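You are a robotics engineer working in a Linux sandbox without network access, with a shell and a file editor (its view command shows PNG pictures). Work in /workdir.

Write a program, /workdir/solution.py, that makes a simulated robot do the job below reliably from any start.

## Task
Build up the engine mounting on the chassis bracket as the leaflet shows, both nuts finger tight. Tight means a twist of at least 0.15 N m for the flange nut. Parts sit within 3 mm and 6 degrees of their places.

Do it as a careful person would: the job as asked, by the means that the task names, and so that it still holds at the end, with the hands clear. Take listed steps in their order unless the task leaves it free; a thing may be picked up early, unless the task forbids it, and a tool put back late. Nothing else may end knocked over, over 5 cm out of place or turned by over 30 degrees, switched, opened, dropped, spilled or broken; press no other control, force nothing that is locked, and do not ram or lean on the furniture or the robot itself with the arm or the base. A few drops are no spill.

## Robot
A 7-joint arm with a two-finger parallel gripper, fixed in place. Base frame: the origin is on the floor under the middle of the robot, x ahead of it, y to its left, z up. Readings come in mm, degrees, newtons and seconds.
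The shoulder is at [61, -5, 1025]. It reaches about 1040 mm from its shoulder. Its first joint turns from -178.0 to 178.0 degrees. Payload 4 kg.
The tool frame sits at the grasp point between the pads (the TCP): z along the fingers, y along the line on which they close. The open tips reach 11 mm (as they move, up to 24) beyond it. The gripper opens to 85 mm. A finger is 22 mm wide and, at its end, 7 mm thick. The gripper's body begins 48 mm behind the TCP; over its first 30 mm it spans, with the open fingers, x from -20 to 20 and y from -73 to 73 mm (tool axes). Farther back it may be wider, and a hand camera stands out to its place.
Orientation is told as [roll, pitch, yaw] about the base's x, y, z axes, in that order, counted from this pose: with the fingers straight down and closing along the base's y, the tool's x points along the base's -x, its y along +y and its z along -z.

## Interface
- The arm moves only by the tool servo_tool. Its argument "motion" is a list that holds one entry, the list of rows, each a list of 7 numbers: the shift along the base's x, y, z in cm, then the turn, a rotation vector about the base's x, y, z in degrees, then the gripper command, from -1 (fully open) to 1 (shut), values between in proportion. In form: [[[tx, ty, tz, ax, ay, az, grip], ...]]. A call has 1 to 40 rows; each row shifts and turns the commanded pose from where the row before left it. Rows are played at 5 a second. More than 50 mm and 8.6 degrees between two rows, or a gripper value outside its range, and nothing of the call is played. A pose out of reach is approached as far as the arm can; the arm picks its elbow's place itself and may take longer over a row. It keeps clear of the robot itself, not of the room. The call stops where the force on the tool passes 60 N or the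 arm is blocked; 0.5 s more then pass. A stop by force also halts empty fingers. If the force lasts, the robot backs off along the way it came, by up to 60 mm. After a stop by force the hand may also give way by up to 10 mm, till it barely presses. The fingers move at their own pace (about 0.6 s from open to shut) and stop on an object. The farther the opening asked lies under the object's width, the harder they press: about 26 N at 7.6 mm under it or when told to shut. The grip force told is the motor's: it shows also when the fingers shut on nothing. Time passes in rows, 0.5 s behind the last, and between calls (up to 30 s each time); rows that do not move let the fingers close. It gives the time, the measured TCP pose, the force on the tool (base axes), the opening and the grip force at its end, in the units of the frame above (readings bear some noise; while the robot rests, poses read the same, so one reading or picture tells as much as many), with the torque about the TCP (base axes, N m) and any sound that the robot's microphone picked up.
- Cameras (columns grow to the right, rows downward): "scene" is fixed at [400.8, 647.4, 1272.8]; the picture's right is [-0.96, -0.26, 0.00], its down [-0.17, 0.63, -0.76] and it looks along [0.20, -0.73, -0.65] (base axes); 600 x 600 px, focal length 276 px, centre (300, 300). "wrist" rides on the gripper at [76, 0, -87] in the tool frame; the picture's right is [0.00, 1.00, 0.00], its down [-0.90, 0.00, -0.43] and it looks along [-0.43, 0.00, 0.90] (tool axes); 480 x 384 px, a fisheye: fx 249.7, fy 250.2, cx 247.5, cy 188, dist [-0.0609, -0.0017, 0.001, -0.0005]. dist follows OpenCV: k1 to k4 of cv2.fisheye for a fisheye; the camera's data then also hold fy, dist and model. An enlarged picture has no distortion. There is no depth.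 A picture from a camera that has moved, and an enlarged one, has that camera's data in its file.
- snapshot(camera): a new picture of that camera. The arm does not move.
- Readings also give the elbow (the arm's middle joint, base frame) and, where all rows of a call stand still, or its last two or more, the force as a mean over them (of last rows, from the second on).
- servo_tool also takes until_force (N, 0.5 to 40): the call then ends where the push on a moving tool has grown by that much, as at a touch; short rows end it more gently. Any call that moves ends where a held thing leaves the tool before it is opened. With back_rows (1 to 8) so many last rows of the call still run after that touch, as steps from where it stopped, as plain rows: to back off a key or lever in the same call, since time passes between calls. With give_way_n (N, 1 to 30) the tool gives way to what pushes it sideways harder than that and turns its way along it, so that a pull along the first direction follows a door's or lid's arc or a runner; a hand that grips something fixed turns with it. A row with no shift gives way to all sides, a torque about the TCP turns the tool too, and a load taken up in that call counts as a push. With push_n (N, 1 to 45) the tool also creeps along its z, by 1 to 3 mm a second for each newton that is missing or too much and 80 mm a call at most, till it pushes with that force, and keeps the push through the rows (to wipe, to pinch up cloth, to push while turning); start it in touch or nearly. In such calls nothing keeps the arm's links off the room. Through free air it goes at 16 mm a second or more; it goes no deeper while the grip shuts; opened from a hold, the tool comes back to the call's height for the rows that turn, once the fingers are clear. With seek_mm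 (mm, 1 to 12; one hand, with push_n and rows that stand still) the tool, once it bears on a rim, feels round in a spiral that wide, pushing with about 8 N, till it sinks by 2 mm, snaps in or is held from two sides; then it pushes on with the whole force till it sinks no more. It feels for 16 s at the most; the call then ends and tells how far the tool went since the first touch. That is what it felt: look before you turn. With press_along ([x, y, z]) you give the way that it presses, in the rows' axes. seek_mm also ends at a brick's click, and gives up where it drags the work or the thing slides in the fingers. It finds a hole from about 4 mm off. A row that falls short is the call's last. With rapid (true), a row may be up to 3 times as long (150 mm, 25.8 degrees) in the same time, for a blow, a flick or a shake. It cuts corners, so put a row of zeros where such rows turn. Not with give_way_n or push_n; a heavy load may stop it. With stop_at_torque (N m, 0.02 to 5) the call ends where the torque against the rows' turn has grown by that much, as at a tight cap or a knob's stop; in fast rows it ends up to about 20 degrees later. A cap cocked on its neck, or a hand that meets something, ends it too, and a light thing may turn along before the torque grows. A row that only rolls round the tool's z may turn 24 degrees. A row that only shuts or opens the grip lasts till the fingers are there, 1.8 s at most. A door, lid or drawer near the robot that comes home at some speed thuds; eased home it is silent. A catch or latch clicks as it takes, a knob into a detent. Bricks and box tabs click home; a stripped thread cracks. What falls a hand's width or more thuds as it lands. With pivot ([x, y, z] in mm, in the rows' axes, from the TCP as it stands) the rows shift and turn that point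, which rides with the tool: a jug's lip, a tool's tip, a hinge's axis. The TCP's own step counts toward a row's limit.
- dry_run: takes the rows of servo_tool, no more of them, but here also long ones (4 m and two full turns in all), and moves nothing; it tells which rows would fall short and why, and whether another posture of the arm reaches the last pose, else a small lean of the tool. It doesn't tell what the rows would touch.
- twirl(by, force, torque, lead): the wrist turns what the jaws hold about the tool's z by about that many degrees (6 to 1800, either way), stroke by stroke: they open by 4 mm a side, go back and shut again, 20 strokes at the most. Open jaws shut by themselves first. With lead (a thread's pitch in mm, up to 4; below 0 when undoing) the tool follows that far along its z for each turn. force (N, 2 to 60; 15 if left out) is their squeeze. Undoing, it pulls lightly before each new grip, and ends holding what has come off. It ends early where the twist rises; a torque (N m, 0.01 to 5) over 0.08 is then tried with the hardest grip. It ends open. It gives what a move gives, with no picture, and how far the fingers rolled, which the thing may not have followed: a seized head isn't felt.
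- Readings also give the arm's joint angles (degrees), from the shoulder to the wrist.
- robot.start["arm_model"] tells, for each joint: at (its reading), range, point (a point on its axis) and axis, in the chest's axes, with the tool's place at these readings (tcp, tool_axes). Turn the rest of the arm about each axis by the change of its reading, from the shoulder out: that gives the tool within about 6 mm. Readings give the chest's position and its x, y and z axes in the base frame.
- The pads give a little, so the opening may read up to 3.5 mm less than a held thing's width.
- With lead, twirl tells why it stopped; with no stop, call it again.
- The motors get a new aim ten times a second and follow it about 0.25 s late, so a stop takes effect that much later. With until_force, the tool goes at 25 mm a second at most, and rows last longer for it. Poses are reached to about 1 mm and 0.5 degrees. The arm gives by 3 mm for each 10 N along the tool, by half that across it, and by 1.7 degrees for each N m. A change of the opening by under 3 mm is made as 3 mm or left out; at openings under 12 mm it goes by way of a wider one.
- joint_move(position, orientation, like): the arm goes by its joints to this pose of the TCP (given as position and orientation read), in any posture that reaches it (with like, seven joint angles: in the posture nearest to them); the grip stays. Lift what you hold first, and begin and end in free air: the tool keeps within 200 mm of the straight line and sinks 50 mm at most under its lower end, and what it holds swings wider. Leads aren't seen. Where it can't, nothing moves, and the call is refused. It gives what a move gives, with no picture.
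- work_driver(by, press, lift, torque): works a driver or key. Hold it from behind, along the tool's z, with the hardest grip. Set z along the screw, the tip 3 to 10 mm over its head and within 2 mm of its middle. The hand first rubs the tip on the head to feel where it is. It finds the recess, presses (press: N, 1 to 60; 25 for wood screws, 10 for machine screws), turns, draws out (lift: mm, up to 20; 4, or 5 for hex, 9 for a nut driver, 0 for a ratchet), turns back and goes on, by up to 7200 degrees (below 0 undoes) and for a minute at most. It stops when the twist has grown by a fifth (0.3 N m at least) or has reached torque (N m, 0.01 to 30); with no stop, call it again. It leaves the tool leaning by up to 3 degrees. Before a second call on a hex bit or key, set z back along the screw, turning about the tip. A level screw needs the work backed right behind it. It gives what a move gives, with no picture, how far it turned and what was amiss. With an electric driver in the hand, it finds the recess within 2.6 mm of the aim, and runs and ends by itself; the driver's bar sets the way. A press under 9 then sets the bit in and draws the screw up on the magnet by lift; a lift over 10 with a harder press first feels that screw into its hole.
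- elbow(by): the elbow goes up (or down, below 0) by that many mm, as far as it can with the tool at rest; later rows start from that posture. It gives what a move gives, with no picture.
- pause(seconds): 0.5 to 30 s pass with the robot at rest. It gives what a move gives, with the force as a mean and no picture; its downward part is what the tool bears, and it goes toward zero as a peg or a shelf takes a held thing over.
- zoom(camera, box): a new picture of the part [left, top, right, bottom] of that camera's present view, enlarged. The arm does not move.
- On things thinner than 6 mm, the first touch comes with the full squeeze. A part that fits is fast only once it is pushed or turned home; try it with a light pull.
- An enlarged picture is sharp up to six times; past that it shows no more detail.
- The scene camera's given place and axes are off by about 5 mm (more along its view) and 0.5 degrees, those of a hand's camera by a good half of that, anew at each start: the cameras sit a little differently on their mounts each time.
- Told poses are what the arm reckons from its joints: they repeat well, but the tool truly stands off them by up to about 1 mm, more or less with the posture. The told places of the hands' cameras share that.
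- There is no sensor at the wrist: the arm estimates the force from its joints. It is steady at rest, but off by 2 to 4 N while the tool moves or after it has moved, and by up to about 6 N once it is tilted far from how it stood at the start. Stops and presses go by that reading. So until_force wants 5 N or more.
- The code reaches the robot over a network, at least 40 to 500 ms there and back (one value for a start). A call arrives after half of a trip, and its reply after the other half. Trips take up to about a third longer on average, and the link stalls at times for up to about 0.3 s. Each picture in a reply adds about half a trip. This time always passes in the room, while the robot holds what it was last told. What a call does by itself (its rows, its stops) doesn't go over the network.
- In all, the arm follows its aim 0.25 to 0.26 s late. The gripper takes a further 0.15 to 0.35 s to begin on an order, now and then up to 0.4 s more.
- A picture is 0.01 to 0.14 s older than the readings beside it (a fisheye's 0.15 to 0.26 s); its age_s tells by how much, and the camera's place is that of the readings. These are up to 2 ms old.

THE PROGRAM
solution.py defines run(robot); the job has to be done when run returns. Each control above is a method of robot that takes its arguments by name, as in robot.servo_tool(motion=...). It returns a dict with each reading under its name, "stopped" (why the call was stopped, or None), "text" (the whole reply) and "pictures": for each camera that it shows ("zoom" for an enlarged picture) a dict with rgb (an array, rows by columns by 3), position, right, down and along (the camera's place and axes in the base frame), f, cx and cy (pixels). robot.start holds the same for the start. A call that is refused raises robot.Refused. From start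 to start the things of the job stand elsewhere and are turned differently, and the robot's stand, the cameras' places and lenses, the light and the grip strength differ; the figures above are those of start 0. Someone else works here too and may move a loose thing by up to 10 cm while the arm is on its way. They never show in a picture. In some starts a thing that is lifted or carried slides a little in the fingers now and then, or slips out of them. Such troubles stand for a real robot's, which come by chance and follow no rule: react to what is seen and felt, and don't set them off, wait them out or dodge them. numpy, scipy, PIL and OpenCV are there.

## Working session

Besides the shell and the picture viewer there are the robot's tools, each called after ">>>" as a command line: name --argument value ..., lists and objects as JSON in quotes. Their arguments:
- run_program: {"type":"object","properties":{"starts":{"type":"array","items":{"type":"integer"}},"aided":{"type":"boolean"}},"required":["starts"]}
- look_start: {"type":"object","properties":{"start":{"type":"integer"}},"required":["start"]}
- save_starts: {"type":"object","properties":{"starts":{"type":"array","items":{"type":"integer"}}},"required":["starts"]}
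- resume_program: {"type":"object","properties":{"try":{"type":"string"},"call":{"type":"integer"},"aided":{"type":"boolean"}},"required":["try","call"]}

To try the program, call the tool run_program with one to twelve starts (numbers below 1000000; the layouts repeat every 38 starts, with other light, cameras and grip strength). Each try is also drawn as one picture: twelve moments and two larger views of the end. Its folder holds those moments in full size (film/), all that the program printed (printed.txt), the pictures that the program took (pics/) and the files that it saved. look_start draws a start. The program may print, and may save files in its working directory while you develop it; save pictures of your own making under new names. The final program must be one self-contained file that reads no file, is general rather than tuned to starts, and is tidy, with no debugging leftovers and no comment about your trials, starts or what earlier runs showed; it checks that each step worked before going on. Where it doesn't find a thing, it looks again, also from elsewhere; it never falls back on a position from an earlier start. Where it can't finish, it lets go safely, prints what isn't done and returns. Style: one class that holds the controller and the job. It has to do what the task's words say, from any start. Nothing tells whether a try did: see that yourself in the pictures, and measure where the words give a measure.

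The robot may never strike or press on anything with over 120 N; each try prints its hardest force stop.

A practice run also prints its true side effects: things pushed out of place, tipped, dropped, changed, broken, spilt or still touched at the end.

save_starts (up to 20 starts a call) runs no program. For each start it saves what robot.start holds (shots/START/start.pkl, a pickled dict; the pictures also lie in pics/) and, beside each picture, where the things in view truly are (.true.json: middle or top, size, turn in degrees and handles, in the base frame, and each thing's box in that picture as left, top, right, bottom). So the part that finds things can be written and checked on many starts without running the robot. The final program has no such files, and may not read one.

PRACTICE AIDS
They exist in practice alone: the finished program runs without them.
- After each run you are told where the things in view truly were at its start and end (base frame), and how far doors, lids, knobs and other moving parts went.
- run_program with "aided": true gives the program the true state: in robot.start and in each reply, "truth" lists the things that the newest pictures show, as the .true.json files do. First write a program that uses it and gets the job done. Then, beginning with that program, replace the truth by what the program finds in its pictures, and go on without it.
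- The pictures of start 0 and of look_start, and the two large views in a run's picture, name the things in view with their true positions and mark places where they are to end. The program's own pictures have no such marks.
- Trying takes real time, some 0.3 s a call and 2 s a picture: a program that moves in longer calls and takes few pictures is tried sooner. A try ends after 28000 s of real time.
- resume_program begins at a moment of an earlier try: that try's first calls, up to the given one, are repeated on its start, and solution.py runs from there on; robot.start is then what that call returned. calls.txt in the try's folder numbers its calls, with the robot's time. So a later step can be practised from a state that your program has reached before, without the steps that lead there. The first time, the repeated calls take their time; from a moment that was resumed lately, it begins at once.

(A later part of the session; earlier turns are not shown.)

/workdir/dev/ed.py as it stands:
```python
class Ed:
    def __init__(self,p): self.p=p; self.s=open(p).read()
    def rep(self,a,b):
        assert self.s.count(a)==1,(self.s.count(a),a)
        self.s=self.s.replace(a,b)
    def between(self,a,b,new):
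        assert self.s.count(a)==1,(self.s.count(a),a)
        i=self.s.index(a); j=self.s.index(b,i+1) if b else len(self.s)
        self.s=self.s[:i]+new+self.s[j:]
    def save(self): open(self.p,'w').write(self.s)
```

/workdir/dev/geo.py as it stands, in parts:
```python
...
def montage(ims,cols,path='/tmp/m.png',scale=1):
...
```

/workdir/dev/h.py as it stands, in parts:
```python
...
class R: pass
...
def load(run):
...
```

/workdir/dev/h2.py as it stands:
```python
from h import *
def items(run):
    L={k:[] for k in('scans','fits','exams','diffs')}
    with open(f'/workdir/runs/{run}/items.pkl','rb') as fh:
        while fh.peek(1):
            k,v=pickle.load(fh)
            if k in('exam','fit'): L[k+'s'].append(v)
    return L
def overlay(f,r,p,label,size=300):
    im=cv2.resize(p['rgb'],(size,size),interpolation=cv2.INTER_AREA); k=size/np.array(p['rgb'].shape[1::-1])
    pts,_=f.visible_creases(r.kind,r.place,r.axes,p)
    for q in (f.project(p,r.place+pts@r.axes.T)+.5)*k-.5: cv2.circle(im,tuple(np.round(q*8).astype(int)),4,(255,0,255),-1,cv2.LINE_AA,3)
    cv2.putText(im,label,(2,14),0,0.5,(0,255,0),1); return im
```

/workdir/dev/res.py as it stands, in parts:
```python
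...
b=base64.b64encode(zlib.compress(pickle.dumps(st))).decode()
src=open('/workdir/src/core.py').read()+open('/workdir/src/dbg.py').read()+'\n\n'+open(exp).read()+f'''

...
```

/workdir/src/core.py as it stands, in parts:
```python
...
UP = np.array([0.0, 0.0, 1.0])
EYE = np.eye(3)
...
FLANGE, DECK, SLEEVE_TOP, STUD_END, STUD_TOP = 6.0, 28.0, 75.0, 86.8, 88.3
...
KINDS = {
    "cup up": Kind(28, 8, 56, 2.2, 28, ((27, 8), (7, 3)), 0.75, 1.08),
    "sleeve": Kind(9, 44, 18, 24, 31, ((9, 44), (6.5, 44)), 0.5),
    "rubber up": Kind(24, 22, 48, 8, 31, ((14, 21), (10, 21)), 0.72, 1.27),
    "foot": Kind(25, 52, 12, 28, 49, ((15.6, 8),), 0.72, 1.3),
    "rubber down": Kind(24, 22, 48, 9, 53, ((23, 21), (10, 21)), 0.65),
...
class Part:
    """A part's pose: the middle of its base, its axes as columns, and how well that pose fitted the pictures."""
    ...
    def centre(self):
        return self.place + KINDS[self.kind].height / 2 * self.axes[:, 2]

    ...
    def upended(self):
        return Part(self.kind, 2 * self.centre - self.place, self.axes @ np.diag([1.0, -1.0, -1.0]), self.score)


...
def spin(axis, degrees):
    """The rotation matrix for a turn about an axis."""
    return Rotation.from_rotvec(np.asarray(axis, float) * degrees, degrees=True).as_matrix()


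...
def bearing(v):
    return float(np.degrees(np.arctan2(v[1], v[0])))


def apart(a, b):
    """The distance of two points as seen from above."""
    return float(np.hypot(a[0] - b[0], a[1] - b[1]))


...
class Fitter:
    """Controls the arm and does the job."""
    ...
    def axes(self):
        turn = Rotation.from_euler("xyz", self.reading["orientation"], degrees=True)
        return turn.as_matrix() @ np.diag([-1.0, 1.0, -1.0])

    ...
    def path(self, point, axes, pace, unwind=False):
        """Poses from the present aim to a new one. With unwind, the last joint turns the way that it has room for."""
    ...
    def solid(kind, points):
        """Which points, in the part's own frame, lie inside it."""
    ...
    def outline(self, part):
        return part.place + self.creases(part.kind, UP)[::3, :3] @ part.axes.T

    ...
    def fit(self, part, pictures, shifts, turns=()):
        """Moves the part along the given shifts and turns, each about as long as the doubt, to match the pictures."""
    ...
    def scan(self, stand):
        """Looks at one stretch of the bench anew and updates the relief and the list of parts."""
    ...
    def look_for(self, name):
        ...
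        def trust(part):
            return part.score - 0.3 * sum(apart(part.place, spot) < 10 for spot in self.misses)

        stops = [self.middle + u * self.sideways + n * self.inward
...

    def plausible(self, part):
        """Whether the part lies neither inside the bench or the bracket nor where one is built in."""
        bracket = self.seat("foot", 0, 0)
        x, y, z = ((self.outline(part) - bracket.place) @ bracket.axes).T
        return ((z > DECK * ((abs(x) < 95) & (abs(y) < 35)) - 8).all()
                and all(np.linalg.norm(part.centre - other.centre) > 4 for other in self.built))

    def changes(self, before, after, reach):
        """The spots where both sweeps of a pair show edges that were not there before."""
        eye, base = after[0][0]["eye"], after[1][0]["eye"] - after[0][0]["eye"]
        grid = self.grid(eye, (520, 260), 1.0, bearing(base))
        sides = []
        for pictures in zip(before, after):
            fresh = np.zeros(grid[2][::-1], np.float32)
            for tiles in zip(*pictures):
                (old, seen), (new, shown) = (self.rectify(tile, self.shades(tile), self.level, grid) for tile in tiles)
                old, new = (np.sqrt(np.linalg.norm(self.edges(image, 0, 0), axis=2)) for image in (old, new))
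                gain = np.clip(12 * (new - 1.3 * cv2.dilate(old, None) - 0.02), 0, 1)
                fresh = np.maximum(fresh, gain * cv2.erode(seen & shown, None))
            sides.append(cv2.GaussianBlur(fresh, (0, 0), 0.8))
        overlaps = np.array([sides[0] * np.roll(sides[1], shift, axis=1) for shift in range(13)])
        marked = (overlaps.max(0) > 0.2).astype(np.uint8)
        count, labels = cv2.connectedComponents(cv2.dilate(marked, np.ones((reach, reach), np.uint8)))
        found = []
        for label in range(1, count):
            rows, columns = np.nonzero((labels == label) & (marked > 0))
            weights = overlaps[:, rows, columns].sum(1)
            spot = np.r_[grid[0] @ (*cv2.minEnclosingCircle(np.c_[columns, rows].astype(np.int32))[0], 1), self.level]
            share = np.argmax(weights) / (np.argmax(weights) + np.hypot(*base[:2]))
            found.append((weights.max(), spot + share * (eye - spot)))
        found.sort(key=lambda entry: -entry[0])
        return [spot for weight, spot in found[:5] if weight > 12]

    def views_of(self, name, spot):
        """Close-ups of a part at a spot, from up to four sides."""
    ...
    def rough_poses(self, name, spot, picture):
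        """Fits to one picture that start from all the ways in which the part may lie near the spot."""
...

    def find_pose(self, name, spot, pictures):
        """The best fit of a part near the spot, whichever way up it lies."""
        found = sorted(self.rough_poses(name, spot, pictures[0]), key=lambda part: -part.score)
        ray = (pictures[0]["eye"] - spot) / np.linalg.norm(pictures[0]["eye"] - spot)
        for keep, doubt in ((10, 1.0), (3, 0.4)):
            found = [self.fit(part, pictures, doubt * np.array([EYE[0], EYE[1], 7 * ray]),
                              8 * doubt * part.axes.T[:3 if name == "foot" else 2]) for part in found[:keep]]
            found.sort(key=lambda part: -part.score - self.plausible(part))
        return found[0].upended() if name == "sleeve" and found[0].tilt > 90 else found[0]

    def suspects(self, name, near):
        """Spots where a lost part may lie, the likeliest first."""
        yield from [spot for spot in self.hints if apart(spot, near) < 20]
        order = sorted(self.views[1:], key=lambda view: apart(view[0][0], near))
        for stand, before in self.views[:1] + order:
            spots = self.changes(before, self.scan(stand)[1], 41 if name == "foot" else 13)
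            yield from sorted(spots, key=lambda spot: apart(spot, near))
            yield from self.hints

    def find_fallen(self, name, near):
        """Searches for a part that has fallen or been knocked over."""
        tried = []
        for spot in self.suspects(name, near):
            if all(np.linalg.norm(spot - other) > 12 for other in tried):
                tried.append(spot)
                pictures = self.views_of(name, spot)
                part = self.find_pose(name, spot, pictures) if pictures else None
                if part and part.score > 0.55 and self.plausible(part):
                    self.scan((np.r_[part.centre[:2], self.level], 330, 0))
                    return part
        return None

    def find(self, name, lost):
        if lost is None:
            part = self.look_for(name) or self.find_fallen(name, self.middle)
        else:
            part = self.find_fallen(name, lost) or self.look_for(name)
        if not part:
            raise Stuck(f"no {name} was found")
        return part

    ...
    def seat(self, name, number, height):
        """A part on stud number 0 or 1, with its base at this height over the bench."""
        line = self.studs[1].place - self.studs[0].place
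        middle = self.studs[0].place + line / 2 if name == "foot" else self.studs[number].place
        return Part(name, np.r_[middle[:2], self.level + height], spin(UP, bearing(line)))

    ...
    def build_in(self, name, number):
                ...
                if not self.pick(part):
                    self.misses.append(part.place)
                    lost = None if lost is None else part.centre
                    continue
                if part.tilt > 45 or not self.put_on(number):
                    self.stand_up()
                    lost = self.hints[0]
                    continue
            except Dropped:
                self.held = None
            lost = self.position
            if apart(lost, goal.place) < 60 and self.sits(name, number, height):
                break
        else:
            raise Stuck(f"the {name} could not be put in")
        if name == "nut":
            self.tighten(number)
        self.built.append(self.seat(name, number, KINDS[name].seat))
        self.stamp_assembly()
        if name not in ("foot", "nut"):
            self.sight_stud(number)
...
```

```bash
cd /workdir; grep -n "exam\|plan\|FAIL\|short\|DROPPED\|set_down\|sits\|changes" runs/046_start120/printed.txt | cut -c1-220 | sed -n '28,100p'; cat dev/exams.py
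```

```text
207:[886] FAIL doubts 11 ([670.0, 53.0], 0.36) ([666.0, 57.0], 0.36) ([901.0, 202.0], 0.46) ([513.0, 446.0], 0.37) ([518.0, 444.0], 0.4) ([270.0, 375.0], 0.35) ([567.0, 258.0], 0.43)
223:[930] changes1
224:[949] exam3 cup down [691.16 -75.14 723.88] -> [ 729.44 -117.41  730.41] tilt 56.74 score 0.37 cpu 11.82
226:[967] changes2 [578. 169. 790.] [581. 339. 720.] [762. -22. 720.] [630. 130. 795.] [414. 140. 720.]
227:[983] exam4 cup down [577.82 169.4  789.88] -> [557.69 159.45 780.59] tilt 90.91 score 0.48 cpu 13.24
228:[1008] exam5 cup down [629.62 129.72 795.44] -> [627.09 129.53 788.11] tilt 164.67 score 0.65 cpu 10.3
230:[1023] FAIL no plan cup down [628.   128.98 791.97] 164.67
239:[1078] FAIL doubts 11 ([670.0, 53.0], 0.37) ([666.0, 57.0], 0.37) ([901.0, 202.0], 0.4) ([854.0, 230.0], 0.35) ([513.0, 445.0], 0.36) ([518.0, 444.0], 0.38) ([567.0, 258.0], 0.43) ([270.0, 375.0], 0.33)
262:[1136] changes3
263:[1152] exam6 cup down [627.09 129.53 788.11] -> [627.97 127.69 780.1 ] tilt 171.57 score 0.81 cpu 12.15
265:[1168] FAIL no plan cup down [628.51 127.44 784.06] 171.57
274:[1227] FAIL doubts 10 ([670.0, 53.0], 0.36) ([666.0, 57.0], 0.37) ([901.0, 202.0], 0.42) ([513.0, 445.0], 0.36) ([518.0, 445.0], 0.39) ([568.0, 258.0], 0.44) ([270.0, 375.0], 0.35)
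290:[1270] changes4
291:[1286] exam7 cup down [627.97 127.69 780.1 ] -> [627.41 126.9  779.46] tilt 164.24 score 0.73 cpu 10.45
293:[1302] FAIL no plan cup down [628.37 127.4  783.31] 164.24
302:[1360] FAIL doubts 11 ([670.0, 53.0], 0.37) ([666.0, 57.0], 0.37) ([901.0, 202.0], 0.43) ([513.0, 445.0], 0.36) ([518.0, 444.0], 0.39) ([567.0, 257.0], 0.43) ([270.0, 375.0], 0.34)
318:[1402] changes5
319:[1418] exam8 cup down [627.41 126.9  779.46] -> [627.39 126.87 778.39] tilt 161.98 score 0.72 cpu 9.53
321:[1431] FAIL no plan cup down [628.34 127.66 782.2 ] 161.98
330:[1488] FAIL doubts 10 ([670.0, 53.0], 0.37) ([666.0, 57.0], 0.38) ([901.0, 202.0], 0.43) ([513.0, 446.0], 0.36) ([518.0, 445.0], 0.4) ([567.0, 258.0], 0.44) ([270.0, 375.0], 0.35)
346:[1531] changes6
347:[1547] exam9 cup down [627.39 126.87 778.39] -> [627.27 127.16 779.28] tilt 163.38 score 0.71 cpu 8.73
349:[1560] FAIL no plan cup down [628.33 127.59 783.11] 163.38
358:[1615] FAIL doubts 12 ([670.0, 53.0], 0.37) ([666.0, 57.0], 0.37) ([901.0, 202.0], 0.42) ([854.0, 230.0], 0.35) ([513.0, 445.0], 0.36) ([518.0, 445.0], 0.39) ([567.0, 257.0], 0.44) ([270.0, 375.0], 0.34)
381:[1672] changes7
382:[1687] exam10 cup down [627.27 127.16 779.28] -> [627.49 127.23 779.1 ] tilt 163.16 score 0.71 cpu 9.49
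384:[1702] FAIL no plan cup down [628.58 127.64 782.93] 163.16
393:[1754] FAIL doubts 11 ([670.0, 53.0], 0.35) ([666.0, 57.0], 0.38) ([900.0, 202.0], 0.42) ([853.0, 231.0], 0.34) ([513.0, 446.0], 0.35) ([518.0, 445.0], 0.39) ([567.0, 258.0], 0.43) ([270.0, 375.0], 0.35)
401:[1787]   short [285.73 404.4  907.91] [292.6 400.6 905.6] None [59.2, 28.9, -0.3, 95.6, -0.4, 55.4, 1.7] [-2.6, -0.3, 1.6]
417:[1815] changes8
418:[1830] exam11 cup down [627.49 127.23 779.1 ] -> [627.68 126.95 778.99] tilt 165.02 score 0.72 cpu 7.69
420:[1843] FAIL no plan cup down [628.6  127.42 782.85] 165.02
429:[1894] FAIL doubts 10 ([670.0, 53.0], 0.36) ([666.0, 57.0], 0.37) ([901.0, 202.0], 0.4) ([855.0, 231.0], 0.33) ([514.0, 446.0], 0.37) ([518.0, 445.0], 0.4) ([567.0, 258.0], 0.44) ([270.0, 375.0], 0.34)
452:[1951] changes9
453:[1966] exam12 cup down [627.68 126.95 778.99] -> [622.43 132.37 776.97] tilt 139.09 score 0.55 cpu 8.02
455:[1980] changes10 [564. 175. 795.] [762. -22. 720.] [578. 339. 720.] [626. 132. 800.] [415. 141. 720.]
456:[1995] exam13 cup down [564.28 174.88 795.05] -> [550.66 165.99 783.41] tilt 88.92 score 0.5 cpu 10.94
457:[2018] exam14 cup down [625.86 131.86 800.39] -> [590.8  124.52 789.4 ] tilt 93.96 score 0.43 cpu 10.32
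458:[2042] exam15 cup down [578.32 339.13 720.32] -> [587.45 351.85 742.09] tilt 90.64 score 0.3 cpu 9.82
459:[2055] exam16 cup down [414.87 140.57 720.32] -> [375.25  93.65 697.92] tilt 120.45 score 0.81 cpu 7.28
460:[2075] exam17 cup down [762.02 -22.48 720.32] -> [808.59 -59.99 725.83] tilt 89.98 score 0.31 cpu 9.2
462:[2091] changes11 [582. 171. 789.] [587. 350. 720.] [630. 127. 794.] [762. -21. 720.]
463:[2108] exam18 cup down [582.26 171.27 788.8 ] -> [543.87 172.87 795.43] tilt 89.07 score 0.42 cpu 10.24
464:[2132] exam19 cup down [587.43 350.03 720.32] -> [588.85 353.1  742.17] tilt 89.79 score 0.25 cpu 10.14
466:[2148] changes12 [596. 166. 783.] [581. 360. 720.] [756. -21. 720.] [629. 128. 800.] [670. 234. 720.]
467:[2163] exam20 cup down [595.64 166.4  783.32] -> [542.81 175.16 773.25] tilt 79.45 score 0.49 cpu 11.04
468:[2188] exam21 cup down [670.44 233.53 720.32] -> [654.82 227.05 759.12] tilt 67.71 score 0.39 cpu 10.54
469:[2210] exam22 cup down [580.55 359.99 720.32] -> [589.32 355.9  740.2 ] tilt 92.43 score 0.25 cpu 11.16
472:[2229] changes13 [756. -23. 720.]
474:[2229] FAIL 10
476:['DROPPED cup down [-92.  57. 122.]', 'FAIL doubts 11 ([670.0, 53.0], 0.36)', 'FAIL no plan cup down [628. 129. 792.]', 'FAIL doubts 11 ([670.0, 53.0], 0.37)', 'FAIL no plan cup down [629. 127. 784.]', 'FAIL doubts 1
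from h import *
run=sys.argv[1]
f=fitter(0); L=load(run)
idx=[int(a) for a in sys.argv[2:]] or range(len(L['exams']))
size=300 if len(idx)<=4 else 200
ims=[]
for i in idx:
    name,spot,pics,b,truth,_=L['exams'][i]
    for p in pics:
        im=cv2.resize(p['rgb'],(size,size),interpolation=cv2.INTER_AREA); k=size/np.array(p['rgb'].shape[1::-1])
        pts,_=f.visible_creases(b['kind'],b['place'],b['axes'],p)
        for q in (f.project(p,b['place']+pts@b['axes'].T)+.5)*k-.5: cv2.circle(im,tuple(np.round(q*8).astype(int)),4,(255,0,255),-1,cv2.LINE_AA,3)
        cv2.putText(im,f"{i} {b['kind']} {b['score']:.2f}",(2,14),0,0.5,(0,255,0),1); ims.append(im)
montage(ims,4 if len(idx)<=4 else 8)
```

```bash
cd /workdir; grep -n "exam\|plan\|FAIL\|short\|DROPPED\|set_down\|sits\|changes\|route" runs/046_start120/printed.txt | cut -c1-220 | sed -n '28,50p' | head -24; cd dev; python exams.py 046_start120 0 1 2 4
```

```text
162:[645] plan cup down [754.55 -19.56 720.32] tilt 0.0 reach 696 twist 111 (-15, 55, 16)
167:[664] plan cup down [418.48 361.76 720.32] tilt 0.0 reach 514 twist 85 (0, 55, 16)
174:[683]   route 25 bow -31.39 top 134.81
175:[687] DROPPED cup down [-91.7   57.12 122.18]
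177:[693] changes0 [690. -72. 729.] [516. 209. 795.] [759. -21. 720.] [436.  88. 801.]
178:[710] exam0 cup down [516.49 209.09 795.39] -> [547.98 208.57 778.76] tilt 143.95 score 0.51 cpu 11.53
179:[734] exam1 cup down [435.84  87.86 800.75] -> [413.25  71.3  746.07] tilt 87.75 score 0.25 cpu 13.16
180:[758] exam2 cup down [689.73 -71.53 728.67] -> [691.16 -75.14 723.88] tilt 0.4 score 0.95 cpu 10.49
183:[776] plan cup down [691.19 -75.13 719.88] tilt 0.4 reach 637 twist 135 (-15, 55, 16)
190:[794]   route 29 bow -85.46 top 136.32
197:[829] sits cup down 0 70 True
207:[886] FAIL doubts 11 ([670.0, 53.0], 0.36) ([666.0, 57.0], 0.36) ([901.0, 202.0], 0.46) ([513.0, 446.0], 0.37) ([518.0, 444.0], 0.4) ([270.0, 375.0], 0.35) ([567.0, 258.0], 0.43)
223:[930] changes1
224:[949] exam3 cup down [691.16 -75.14 723.88] -> [ 729.44 -117.41  730.41] tilt 56.74 score 0.37 cpu 11.82
226:[967] changes2 [578. 169. 790.] [581. 339. 720.] [762. -22. 720.] [630. 130. 795.] [414. 140. 720.]
227:[983] exam4 cup down [577.82 169.4  789.88] -> [557.69 159.45 780.59] tilt 90.91 score 0.48 cpu 13.24
228:[1008] exam5 cup down [629.62 129.72 795.44] -> [627.09 129.53 788.11] tilt 164.67 score 0.65 cpu 10.3
230:[1023] FAIL no plan cup down [628.   128.98 791.97] 164.67
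239:[1078] FAIL doubts 11 ([670.0, 53.0], 0.37) ([666.0, 57.0], 0.37) ([901.0, 202.0], 0.4) ([854.0, 230.0], 0.35) ([513.0, 445.0], 0.36) ([518.0, 444.0], 0.38) ([567.0, 258.0], 0.43) ([270.0, 375.0], 0.33)
262:[1136] changes3
263:[1152] exam6 cup down [627.09 129.53 788.11] -> [627.97 127.69 780.1 ] tilt 171.57 score 0.81 cpu 12.15
265:[1168] FAIL no plan cup down [628.51 127.44 784.06] 171.57
274:[1227] FAIL doubts 10 ([670.0, 53.0], 0.36) ([666.0, 57.0], 0.37) ([901.0, 202.0], 0.42) ([513.0, 445.0], 0.36) ([518.0, 445.0], 0.39) ([568.0, 258.0], 0.44) ([270.0, 375.0], 0.35)
```

View /tmp/m.png

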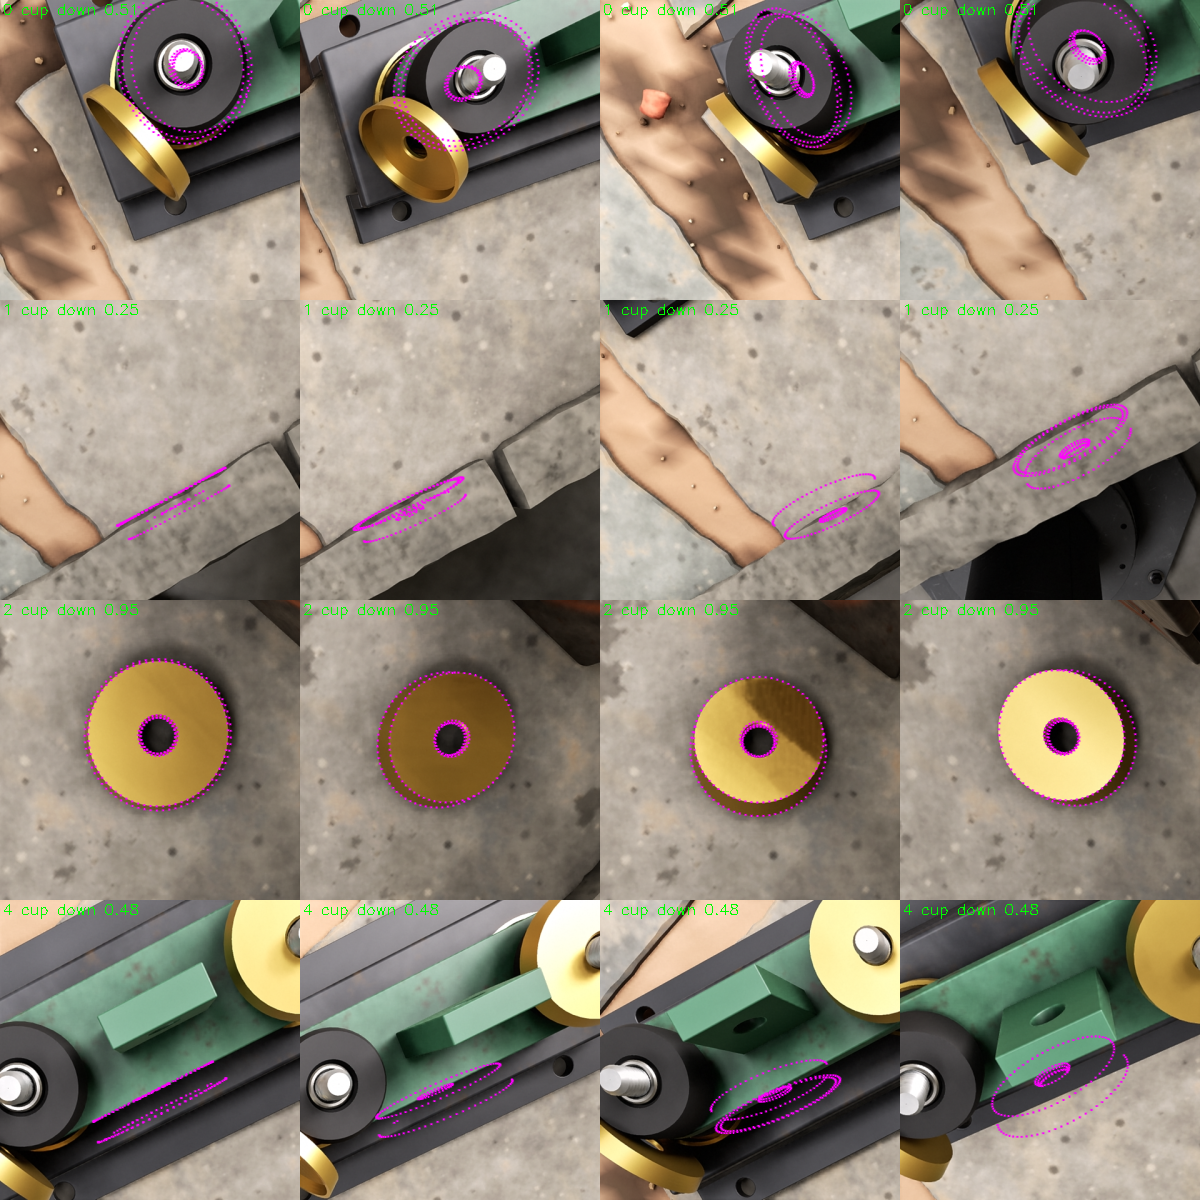

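View /workdir/runs/046_start120/film.png

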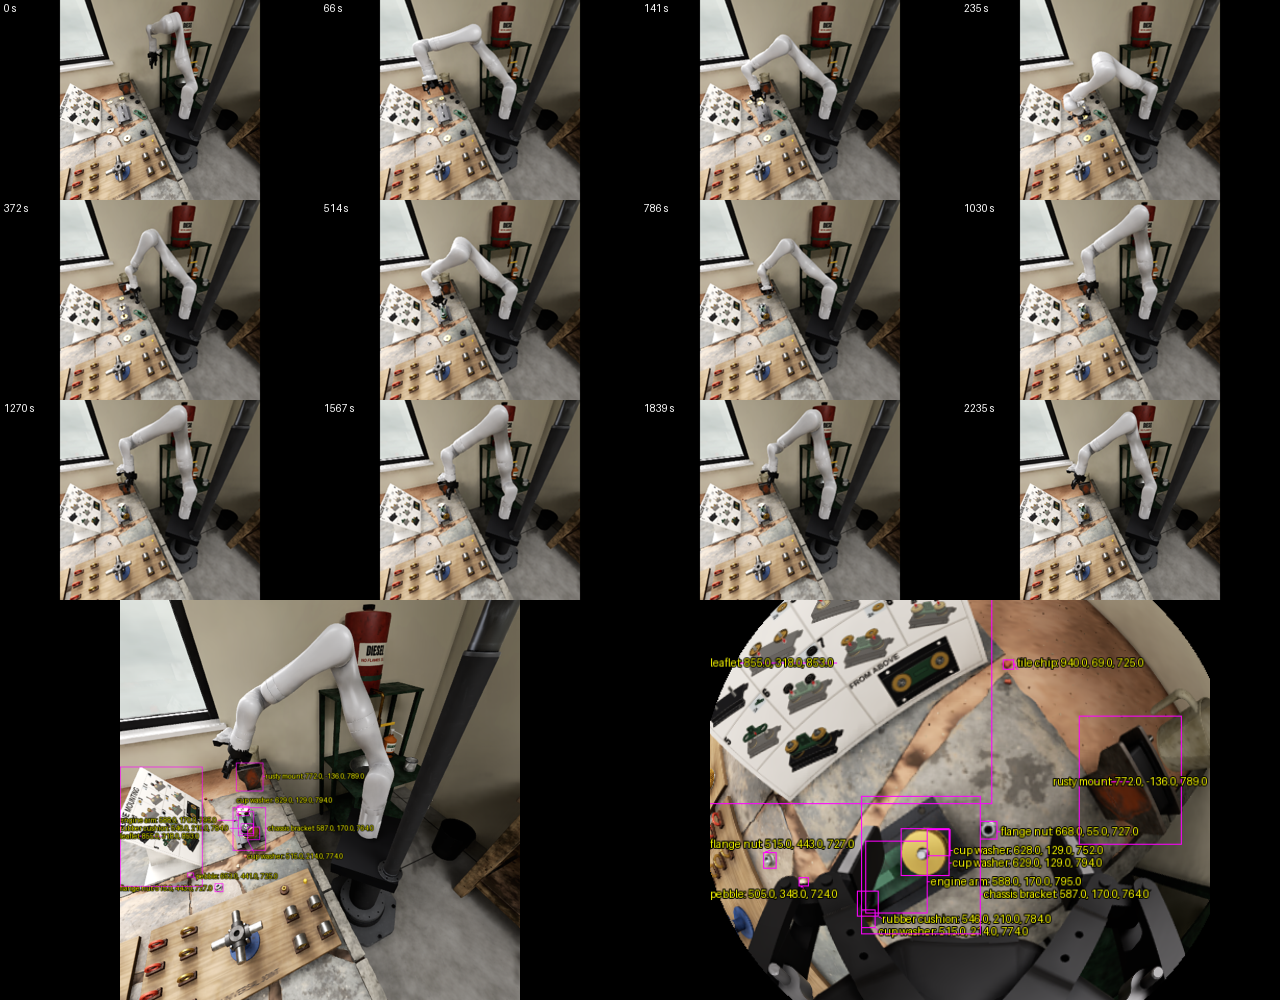

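```bash
cd /workdir; cp src/core.py dev/core_046.py; python - <<'E'
import sys; sys.path.insert(0,'dev')
from ed import Ed
e=Ed('src/core.py')
e.between('    def plausible(self, part):','    def changes(','''    def plausible(self, part):
        """Whether the part lies neither inside the bench or the bracket nor inside what is built in."""
        bracket = self.seat("foot", 0, 0)
        x, y, z = ((self.outline(part) - bracket.place) @ bracket.axes).T
        lattice = np.mgrid[-84:84:2.0, -28:28:2.0, 0.5:52:2.0].reshape(3, -1).T
        bulk = part.place + lattice[self.solid(part.kind, lattice)] @ part.axes.T
        overlap = sum(self.solid(other.kind, (bulk - other.place) @ other.axes).mean() for other in self.built)
        return (z > DECK * ((abs(x) < 95) & (abs(y) < 35)) - 8).all() and overlap < 0.15

''')
e.between('    def find_pose(self, name, spot, pictures):','    def suspects(','''    def find_pose(self, name, spot, pictures):
        """The best fit of a part near the spot, whichever way up it lies. Each picture may give the first guesses."""
        def merit(part):
            return part.score + self.plausible(part)

        fits = []
        for lead in pictures[:3]:
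            found = sorted(self.rough_poses(name, spot, lead), key=lambda part: -part.score)
            ray = (lead["eye"] - spot) / np.linalg.norm(lead["eye"] - spot)
            for keep, doubt in ((10, 1.0), (3, 0.4)):
                found = [self.fit(part, pictures, doubt * np.array([EYE[0], EYE[1], 7 * ray]),
                                  8 * doubt * part.axes.T[:3 if name == "foot" else 2]) for part in found[:keep]]
                found.sort(key=merit, reverse=True)
            fits.append(found[0])
            if merit(found[0]) > 1.7:
                break
        best = max(fits, key=merit)
        return best.upended() if name == "sleeve" and best.tilt > 90 else best

''')
e.between('    def find_fallen(self, name, near):','    def find(self, name, lost):','''    def find_fallen(self, name, near):
        """Searches for a part that has fallen. After three failed picks of one, it looks once for a better find."""
        tried, found = [], None
        for spot in self.suspects(name, near):
            if all(np.linalg.norm(spot - other) > 12 for other in tried):
                tried.append(spot)
                pictures = self.views_of(name, spot)
                part = self.find_pose(name, spot, pictures) if pictures else None
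                if part and part.score > 0.55 and self.plausible(part):
                    found = part
                    if self.misses_of(part) != 3:
                        break
        if found:
            self.scan((np.r_[found.centre[:2], self.level], 330, 0))
        return found

    def misses_of(self, part):
        return sum(apart(part.place, spot) < 10 for spot in self.misses)

''')
e.rep('''            return part.score - 0.3 * sum(apart(part.place, spot) < 10 for spot in self.misses)
''','''            return part.score - 0.3 * self.misses_of(part)
''')
e.rep('''            except Dropped:
                self.held = None
            lost = self.position
''','''            except Dropped:
                self.held = None
                self.views[5:] = self.views[:1]
            lost = self.position
''')
e.save()
E
cat > dev/one.py <<'E'
from h2 import *
cv2.setNumThreads(1)
run=sys.argv[1]
L=items(run); S=pickle.load(open(f'/workdir/runs/{run}/states.pkl','rb')); st=S[max(S)]
r0=R(); r0.start=pickle.load(open('/workdir/shots/0/start.pkl','rb'))
for i in map(int,sys.argv[2:]):
    name,spot,pics,old,_,nb=L['exams'][i]
    f=Fitter(r0); f.level=st['level']; f.studs=[Part(**p) for p in st['studs']]; f.built=[Part(**p) for p in st['built']][:nb]
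    t=time.time(); r=f.find_pose(name,spot,pics); t=time.time()-t
    o=Part(**old)
    print(i,name,f"old {o.score:.2f} t{o.tilt:4.0f} {f.plausible(o)} new {r.score:.2f} t{r.tilt:4.0f}",r.centre,'off',round(apart(r.place,spot)),f.plausible(r),f'{t:.0f}s',flush=True)
E
cd dev; (python one.py 046_start120 0 2 4 5 > /tmp/a.txt 2>&1 &); python one.py 046_start120 6 7 12 16; sleep 5; cat /tmp/a.txt
```

```text
6 cup down old 0.81 t 172 False new 0.47 t  85 [595.9  120.4  780.69] off 36 True 31s
7 cup down old 0.73 t 164 False new 0.48 t  86 [596.04 119.98 779.46] off 36 True 26s
12 cup down old 0.55 t 139 False new 0.47 t  85 [594.64 120.67 780.59] off 37 True 23s
16 cup down old 0.81 t 120 False new 0.81 t 120 [375.25  93.65 697.92] off 65 False 7s
0 cup down old 0.51 t 144 False new 0.58 t  86 [543.08 173.74 783.22] off 45 True 37s
2 cup down old 0.95 t   0 True new 0.95 t   0 [691.16 -75.14 723.88] off 4 True 11s
4 cup down old 0.48 t  91 True new 0.51 t  90 [570.33 146.78 775.55] off 27 True 30s
```

```bash
cd /workdir/dev; cat > one2.py <<'E'
from h2 import *
run='046_start120'
L=items(run); S=pickle.load(open(f'/workdir/runs/{run}/states.pkl','rb')); st=S[max(S)]
r0=R(); r0.start=pickle.load(open('/workdir/shots/0/start.pkl','rb'))
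name,spot,pics,old,_,nb=L['exams'][0]
f=Fitter(r0); f.level=st['level']; f.studs=[Part(**p) for p in st['studs']]; f.built=[Part(**p) for p in st['built']][:nb]
c=np.array([515,214,774.])
best=max((f.fit(Part(name,c-4*a[:,2],a),pics,2*EYE,8*a.T[:2]) for h in (-30,-10,10,30) for a in [spin(UP,h)@spin(EYE[1],90)]),key=lambda p:p.score)
print(best.score,best.centre,best.tilt,bearing(best.axes[:,2]),f.plausible(best),[round(f.fit(best,[p],0.1*EYE[:1]).score,2) for p in pics])
print('eyes',[p['eye'].round() for p in pics])
ims=[overlay(f,best,p,'true') for p in pics]
for lead in pics:
    found=sorted(f.rough_poses(name,spot,lead),key=lambda p:-p.score)
    print([(round(p.score,2),round(np.linalg.norm(p.centre-best.centre)),round(np.degrees(np.arccos(np.clip(p.axes[:,2]@best.axes[:,2],-1,1)))),int(f.plausible(p))) for p in found[:14]])
    k=[i for i,p in enumerate(found) if p.axes[:,2]@best.axes[:,2]>0.93]
    print('   near',[(i,round(found[i].score,2),(found[i].centre-best.centre).round().tolist()) for i in k])
    ims.append(overlay(f,found[0],lead,'rough'))
montage(ims,4)
E
python one2.py
```

```text
0.8118927186160881 [515.37 213.53 774.25] 98.03561396996754 -22.116008242870823 True [0.82, 0.9, 0.62, 0.83]
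eyes [array([ 505.,  202., 1050.]), array([ 437.,  302., 1049.]), array([ 538.,   85., 1049.]), array([ 614.,  253., 1050.])]
[(0.71, 40, 113, 1), (0.63, 40, 84, 1), (0.62, 33, 102, 1), (0.59, 35, 65, 1), (0.59, 38, 45, 0), (0.58, 38, 38, 0), (0.57, 38, 121, 0), (0.52, 38, 113, 0), (0.51, 36, 78, 0), (0.51, 38, 78, 0), (0.51, 36, 91, 0), (0.5, 39, 90, 0), (0.5, 38, 95, 0), (0.48, 38, 111, 0)]
   near [(47, 0.35, [-1.0, 8.0, 21.0]), (83, 0.15, [-7.0, -0.0, 21.0])]
[(0.81, 47, 70, 1), (0.75, 44, 111, 1), (0.73, 44, 111, 1), (0.73, 49, 65, 1), (0.63, 47, 65, 1), (0.6, 46, 50, 0), (0.48, 44, 106, 1), (0.47, 35, 71, 1), (0.45, 43, 115, 0), (0.43, 35, 19, 0), (0.43, 35, 95, 0), (0.42, 35, 143, 0), (0.42, 30, 94, 1), (0.42, 38, 165, 0)]
   near [(9, 0.43, [27.0, -2.0, 21.0]), (26, 0.38, [28.0, -4.0, 21.0]), (48, 0.29, [-8.0, 8.0, 21.0]), (49, 0.29, [-8.0, 7.0, 21.0]), (56, 0.28, [-9.0, 4.0, 21.0]), (60, 0.27, [30.0, -5.0, 21.0]), (65, 0.25, [-6.0, 7.0, 21.0])]
[(0.6, 59, 79, 1), (0.55, 39, 112, 0), (0.53, 38, 121, 0), (0.52, 56, 117, 1), (0.52, 40, 98, 1), (0.51, 38, 115, 0), (0.49, 22, 27, 0), (0.49, 40, 109, 0), (0.49, 51, 97, 1), (0.48, 39, 61, 0), (0.48, 39, 73, 0), (0.47, 33, 57, 0), (0.46, 37, 118, 0), (0.46, 39, 104, 0)]
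   near [(44, 0.32, [4.0, -6.0, 21.0]), (48, 0.3, [4.0, -6.0, 21.0]), (70, 0.21, [8.0, -9.0, 21.0])]
[(0.73, 66, 54, 1), (0.65, 34, 66, 1), (0.62, 39, 115, 0), (0.61, 39, 121, 0), (0.59, 32, 66, 1), (0.56, 63, 164, 1), (0.48, 39, 76, 0), (0.46, 36, 109, 0), (0.46, 61, 15, 1), (0.45, 31, 114, 1), (0.45, 31, 114, 1), (0.44, 37, 124, 0), (0.44, 42, 96, 0), (0.42, 36, 131, 0)]
   near [(8, 0.46, [-56.0, 13.0, 21.0]), (17, 0.35, [-21.0, 2.0, 21.0]), (18, 0.34, [19.0, 16.0, 21.0]), (32, 0.22, [7.0, 4.0, 21.0]), (53, 0.18, [8.0, 2.0, 21.0])]
```

View /tmp/m.png

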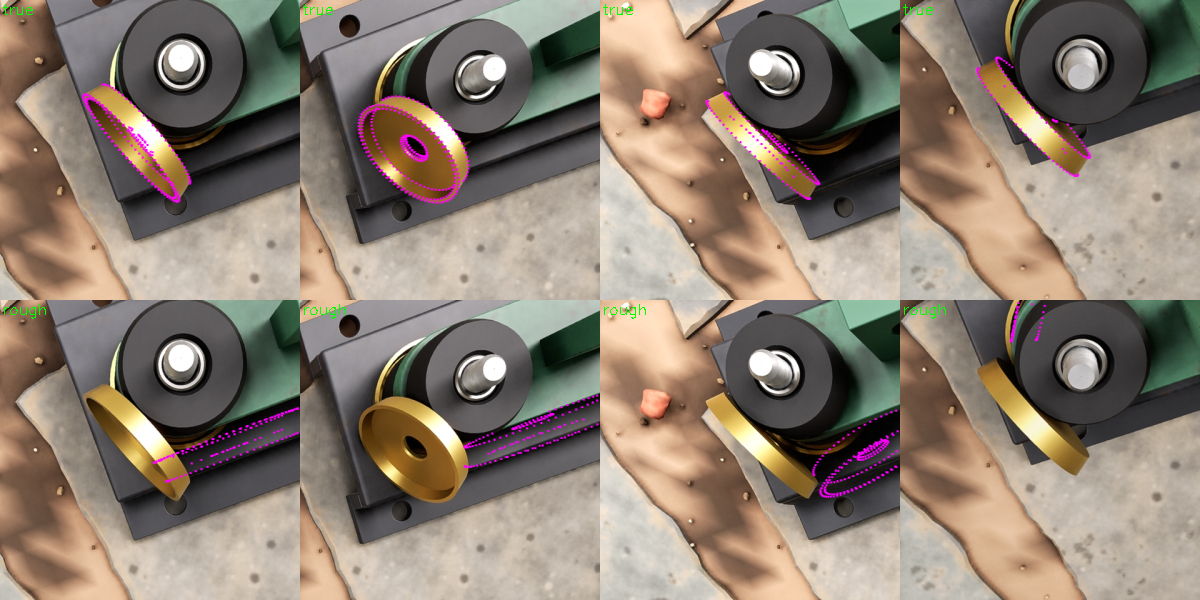

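```bash
cd /workdir/dev; python - <<'E'
from h2 import *
E=pickle.load(open('exams.pkl','rb'))
n=0
for e in E:
    if e['name'] not in KINDS or e['name']=='foot': continue
    o=Part(**e['old'])
    if o.score>0.55:
        n+=1; d=o.centre-e['spot']
        print(f"{e['run'][:3]}:{e['i']} {e['name'][:8]} {o.score:.2f} t{o.tilt:.0f} xy{np.hypot(*d[:2]):.0f} z{d[2]:.0f} h{o.centre[2]-e['level']:.0f} n{len(e['pics'])}",end=' | ')
print(n)
E
cat allexams.py
```

```text
021:4 cup up 0.91 t0 xy19 z28 h32 n4 | 022:0 sleeve 0.71 t89 xy4 z0 h8 n4 | 022:1 sleeve 0.83 t0 xy2 z-1 h22 n4 | 022:2 nut 0.66 t104 xy13 z3 h11 n4 | 022:3 nut 0.77 t1 xy1 z-5 h7 n4 | 022:4 rubber u 0.81 t171 xy0 z-4 h12 n4 | 022:5 rubber u 0.85 t180 xy6 z-7 h11 n4 | 022:6 rubber u 0.73 t90 xy3 z-1 h23 n4 | 022:7 rubber u 0.91 t0 xy3 z-9 h11 n4 | 022:8 cup up 0.90 t10 xy3 z0 h9 n4 | 023:0 sleeve 0.83 t0 xy1 z-16 h28 n4 | 023:1 cup down 0.91 t40 xy3 z-3 h21 n4 | 023:2 nut 0.64 t102 xy1 z0 h17 n4 | 023:3 nut 0.62 t102 xy0 z0 h17 n4 | 023:4 nut 0.62 t102 xy0 z-0 h17 n4 | 023:5 nut 0.61 t102 xy0 z0 h17 n4 | 023:6 nut 0.64 t102 xy0 z-1 h16 n4 | 023:7 nut 0.62 t102 xy0 z0 h17 n4 | 023:8 nut 0.63 t102 xy0 z0 h17 n4 | 023:10 sleeve 0.88 t0 xy4 z-18 h50 n4 | 025:0 rubber d 0.90 t180 xy1 z-5 h11 n4 | 025:1 rubber d 0.71 t90 xy6 z-1 h23 n4 | 025:2 rubber d 0.85 t0 xy24 z-13 h11 n4 | 025:3 rubber d 0.93 t180 xy2 z-5 h11 n4 | 025:4 rubber d 0.71 t90 xy5 z-1 h23 n4 | 025:5 rubber d 0.86 t0 xy6 z-5 h11 n4 | 025:6 cup down 0.95 t1 xy3 z-4 h4 n4 | 025:7 cup down 0.91 t39 xy7 z-3 h20 n4 | 025:8 nut 0.68 t33 xy1 z12 h90 n4 | 025:9 nut 0.74 t0 xy2 z2 h64 n4 | 025:10 nut 0.77 t1 xy0 z0 h64 n4 | 025:11 nut 0.77 t1 xy0 z-0 h64 n4 | 025:12 nut 0.75 t0 xy0 z0 h64 n4 | 025:13 nut 0.80 t1 xy0 z-0 h64 n4 | 025:14 nut 0.78 t1 xy0 z-0 h64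 n4 | 025:15 nut 0.75 t0 xy0 z0 h64 n4 | 025:16 nut 0.78 t1 xy0 z-0 h64 n4 | 025:17 nut 0.75 t0 xy0 z0 h64 n4 | 025:18 nut 0.77 t0 xy0 z0 h64 n4 | 025:19 nut 0.78 t1 xy0 z-0 h64 n4 | 027:0 nut 0.79 t1 xy0 z-0 h64 n4 | 027:1 nut 0.75 t1 xy3 z0 h65 n4 | 027:2 nut 0.72 t1 xy3 z-0 h64 n4 | 027:3 nut 0.77 t1 xy0 z0 h65 n4 | 027:4 nut 0.77 t1 xy0 z0 h65 n4 | 027:5 nut 0.78 t1 xy0 z-0 h64 n4 | 027:6 nut 0.78 t1 xy0 z0 h64 n4 | 027:7 nut 0.76 t1 xy0 z-0 h64 n4 | 027:8 nut 0.78 t1 xy0 z-0 h64 n4 | 027:9 nut 0.79 t1 xy0 z0 h64 n4 | 027:10 nut 0.75 t1 xy0 z-0 h64 n4 | 027:11 nut 0.77 t1 xy0 z-0 h64 n4 | 029:0 sleeve 0.83 t0 xy5 z13 h22 n4 | 029:2 sleeve 0.82 t0 xy8 z-17 h22 n4 | 029:3 cup down 0.94 t0 xy0 z-0 h4 n4 | 029:0 nut 0.63 t94 xy10 z4 h11 n4 | 029:1 nut 0.56 t104 xy3 z-6 h10 n4 | 029:2 nut 0.73 t1 xy18 z-9 h7 n4 | 029:0 rubber u 0.82 t0 xy6 z3 h11 n4 | 030:0 rubber u 0.88 t0 xy5 z3 h11 n4 | 030:1 cup down 0.93 t0 xy2 z0 h4 n4 | 032:0 rubber d 0.63 t1 xy6 z-4 h12 n4 | 032:0 cup up 0.90 t0 xy7 z-4 h4 n4 | 032:1 cup up 0.92 t0 xy8 z-4 h4 n4 | 032:0 rubber d 0.84 t0 xy6 z-5 h11 n4 | 032:1 cup down 0.95 t0 xy2 z1 h5 n4 | 032:0 sleeve 0.70 t90 xy40 z-14 h8 n4 | 032:1 sleeve 0.64 t90 xy13 z-14 h9 n4 | 032:2 sleeve 0.74 t89 xy3 z1 h9 n1 | 032:3 sleeve 0.73 t0 xy1 z-1 h22 n4 | 032:4 rubber u 0.84 t0 xy8 z-5 h11 n4 | 032:5 cup down 0.89 t1 xy3 z4 h4 n4 | 032:1 rubber d 0.76 t48 xy3 z-21 h35 n4 | 032:3 rubber d 0.70 t122 xy6 z-18 h38 n4 | 032:5 rubber d 0.73 t122 xy7 z-18 h38 n4 | 032:6 rubber d 0.81 t45 xy5 z-3 h35 n4 | 032:8 rubber d 0.80 t121 xy7 z-20 h36 n4 | 032:10 rubber d 0.62 t115 xy13 z-17 h40 n4 | 032:11 rubber d 0.58 t87 xy7 z-2 h38 n4 | 032:12 rubber d 0.81 t45 xy12 z-3 h35 n4 | 032:14 rubber d 0.79 t50 xy6 z-21 h35 n4 | 032:16 rubber d 0.66 t118 xy10 z-16 h40 n4 | 032:17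 rubber d 0.57 t83 xy8 z0 h40 n4 | 032:18 rubber d 0.66 t113 xy8 z-3 h37 n4 | 036:0 rubber u 0.89 t17 xy2 z-0 h80 n4 | 036:0 rubber d 0.88 t0 xy9 z2 h11 n4 | 042:0 rubber d 0.87 t0 xy11 z-5 h12 n4 | 042:1 rubber d 0.84 t1 xy2 z-0 h11 n4 | 042:0 rubber u 0.91 t0 xy1 z-0 h11 n4 | 042:2 rubber u 0.91 t0 xy9 z-6 h11 n4 | 042:3 cup down 0.95 t0 xy3 z-5 h3 n1 | 042:0 cup up 0.91 t0 xy7 z0 h4 n4 | 042:1 rubber u 0.78 t0 xy27 z0 h11 n4 | 042:2 rubber u 0.69 t0 xy0 z-0 h11 n4 | 042:3 rubber u 0.68 t0 xy0 z1 h11 n4 | 042:4 rubber u 0.68 t0 xy0 z-0 h11 n4 | 042:5 rubber u 0.67 t0 xy0 z0 h11 n4 | 042:6 rubber u 0.70 t0 xy0 z-0 h11 n4 | 042:7 rubber d 0.84 t0 xy29 z3 h11 n4 | 99
"""collect all exams into one pickle"""
from h import *
import glob,os
out=[]
for d in sorted(glob.glob('/workdir/runs/*')):
    run=os.path.basename(d)
    if not os.path.exists(d+'/log.pkl') or not os.path.exists(d+'/printed.txt') or 'exam0' not in open(d+'/printed.txt').read(): continue
    try: L=load(run)
    except Exception as e: print(run,e); continue
    st=L['state']
    for i,ex in enumerate(L.get('exams',[])):
        if len(ex)!=6: continue
        name,spot,pics,b,truth,nb=ex
        out.append(dict(run=run,i=i,name=name,spot=spot,pics=pics,old=b,level=st['level'],studs=st['studs'],built=st['built'][:nb]))
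    print(run,len(L.get('exams',[])),flush=True)
pickle.dump(out,open('/workdir/dev/exams.pkl','wb'))
print(len(out))
```

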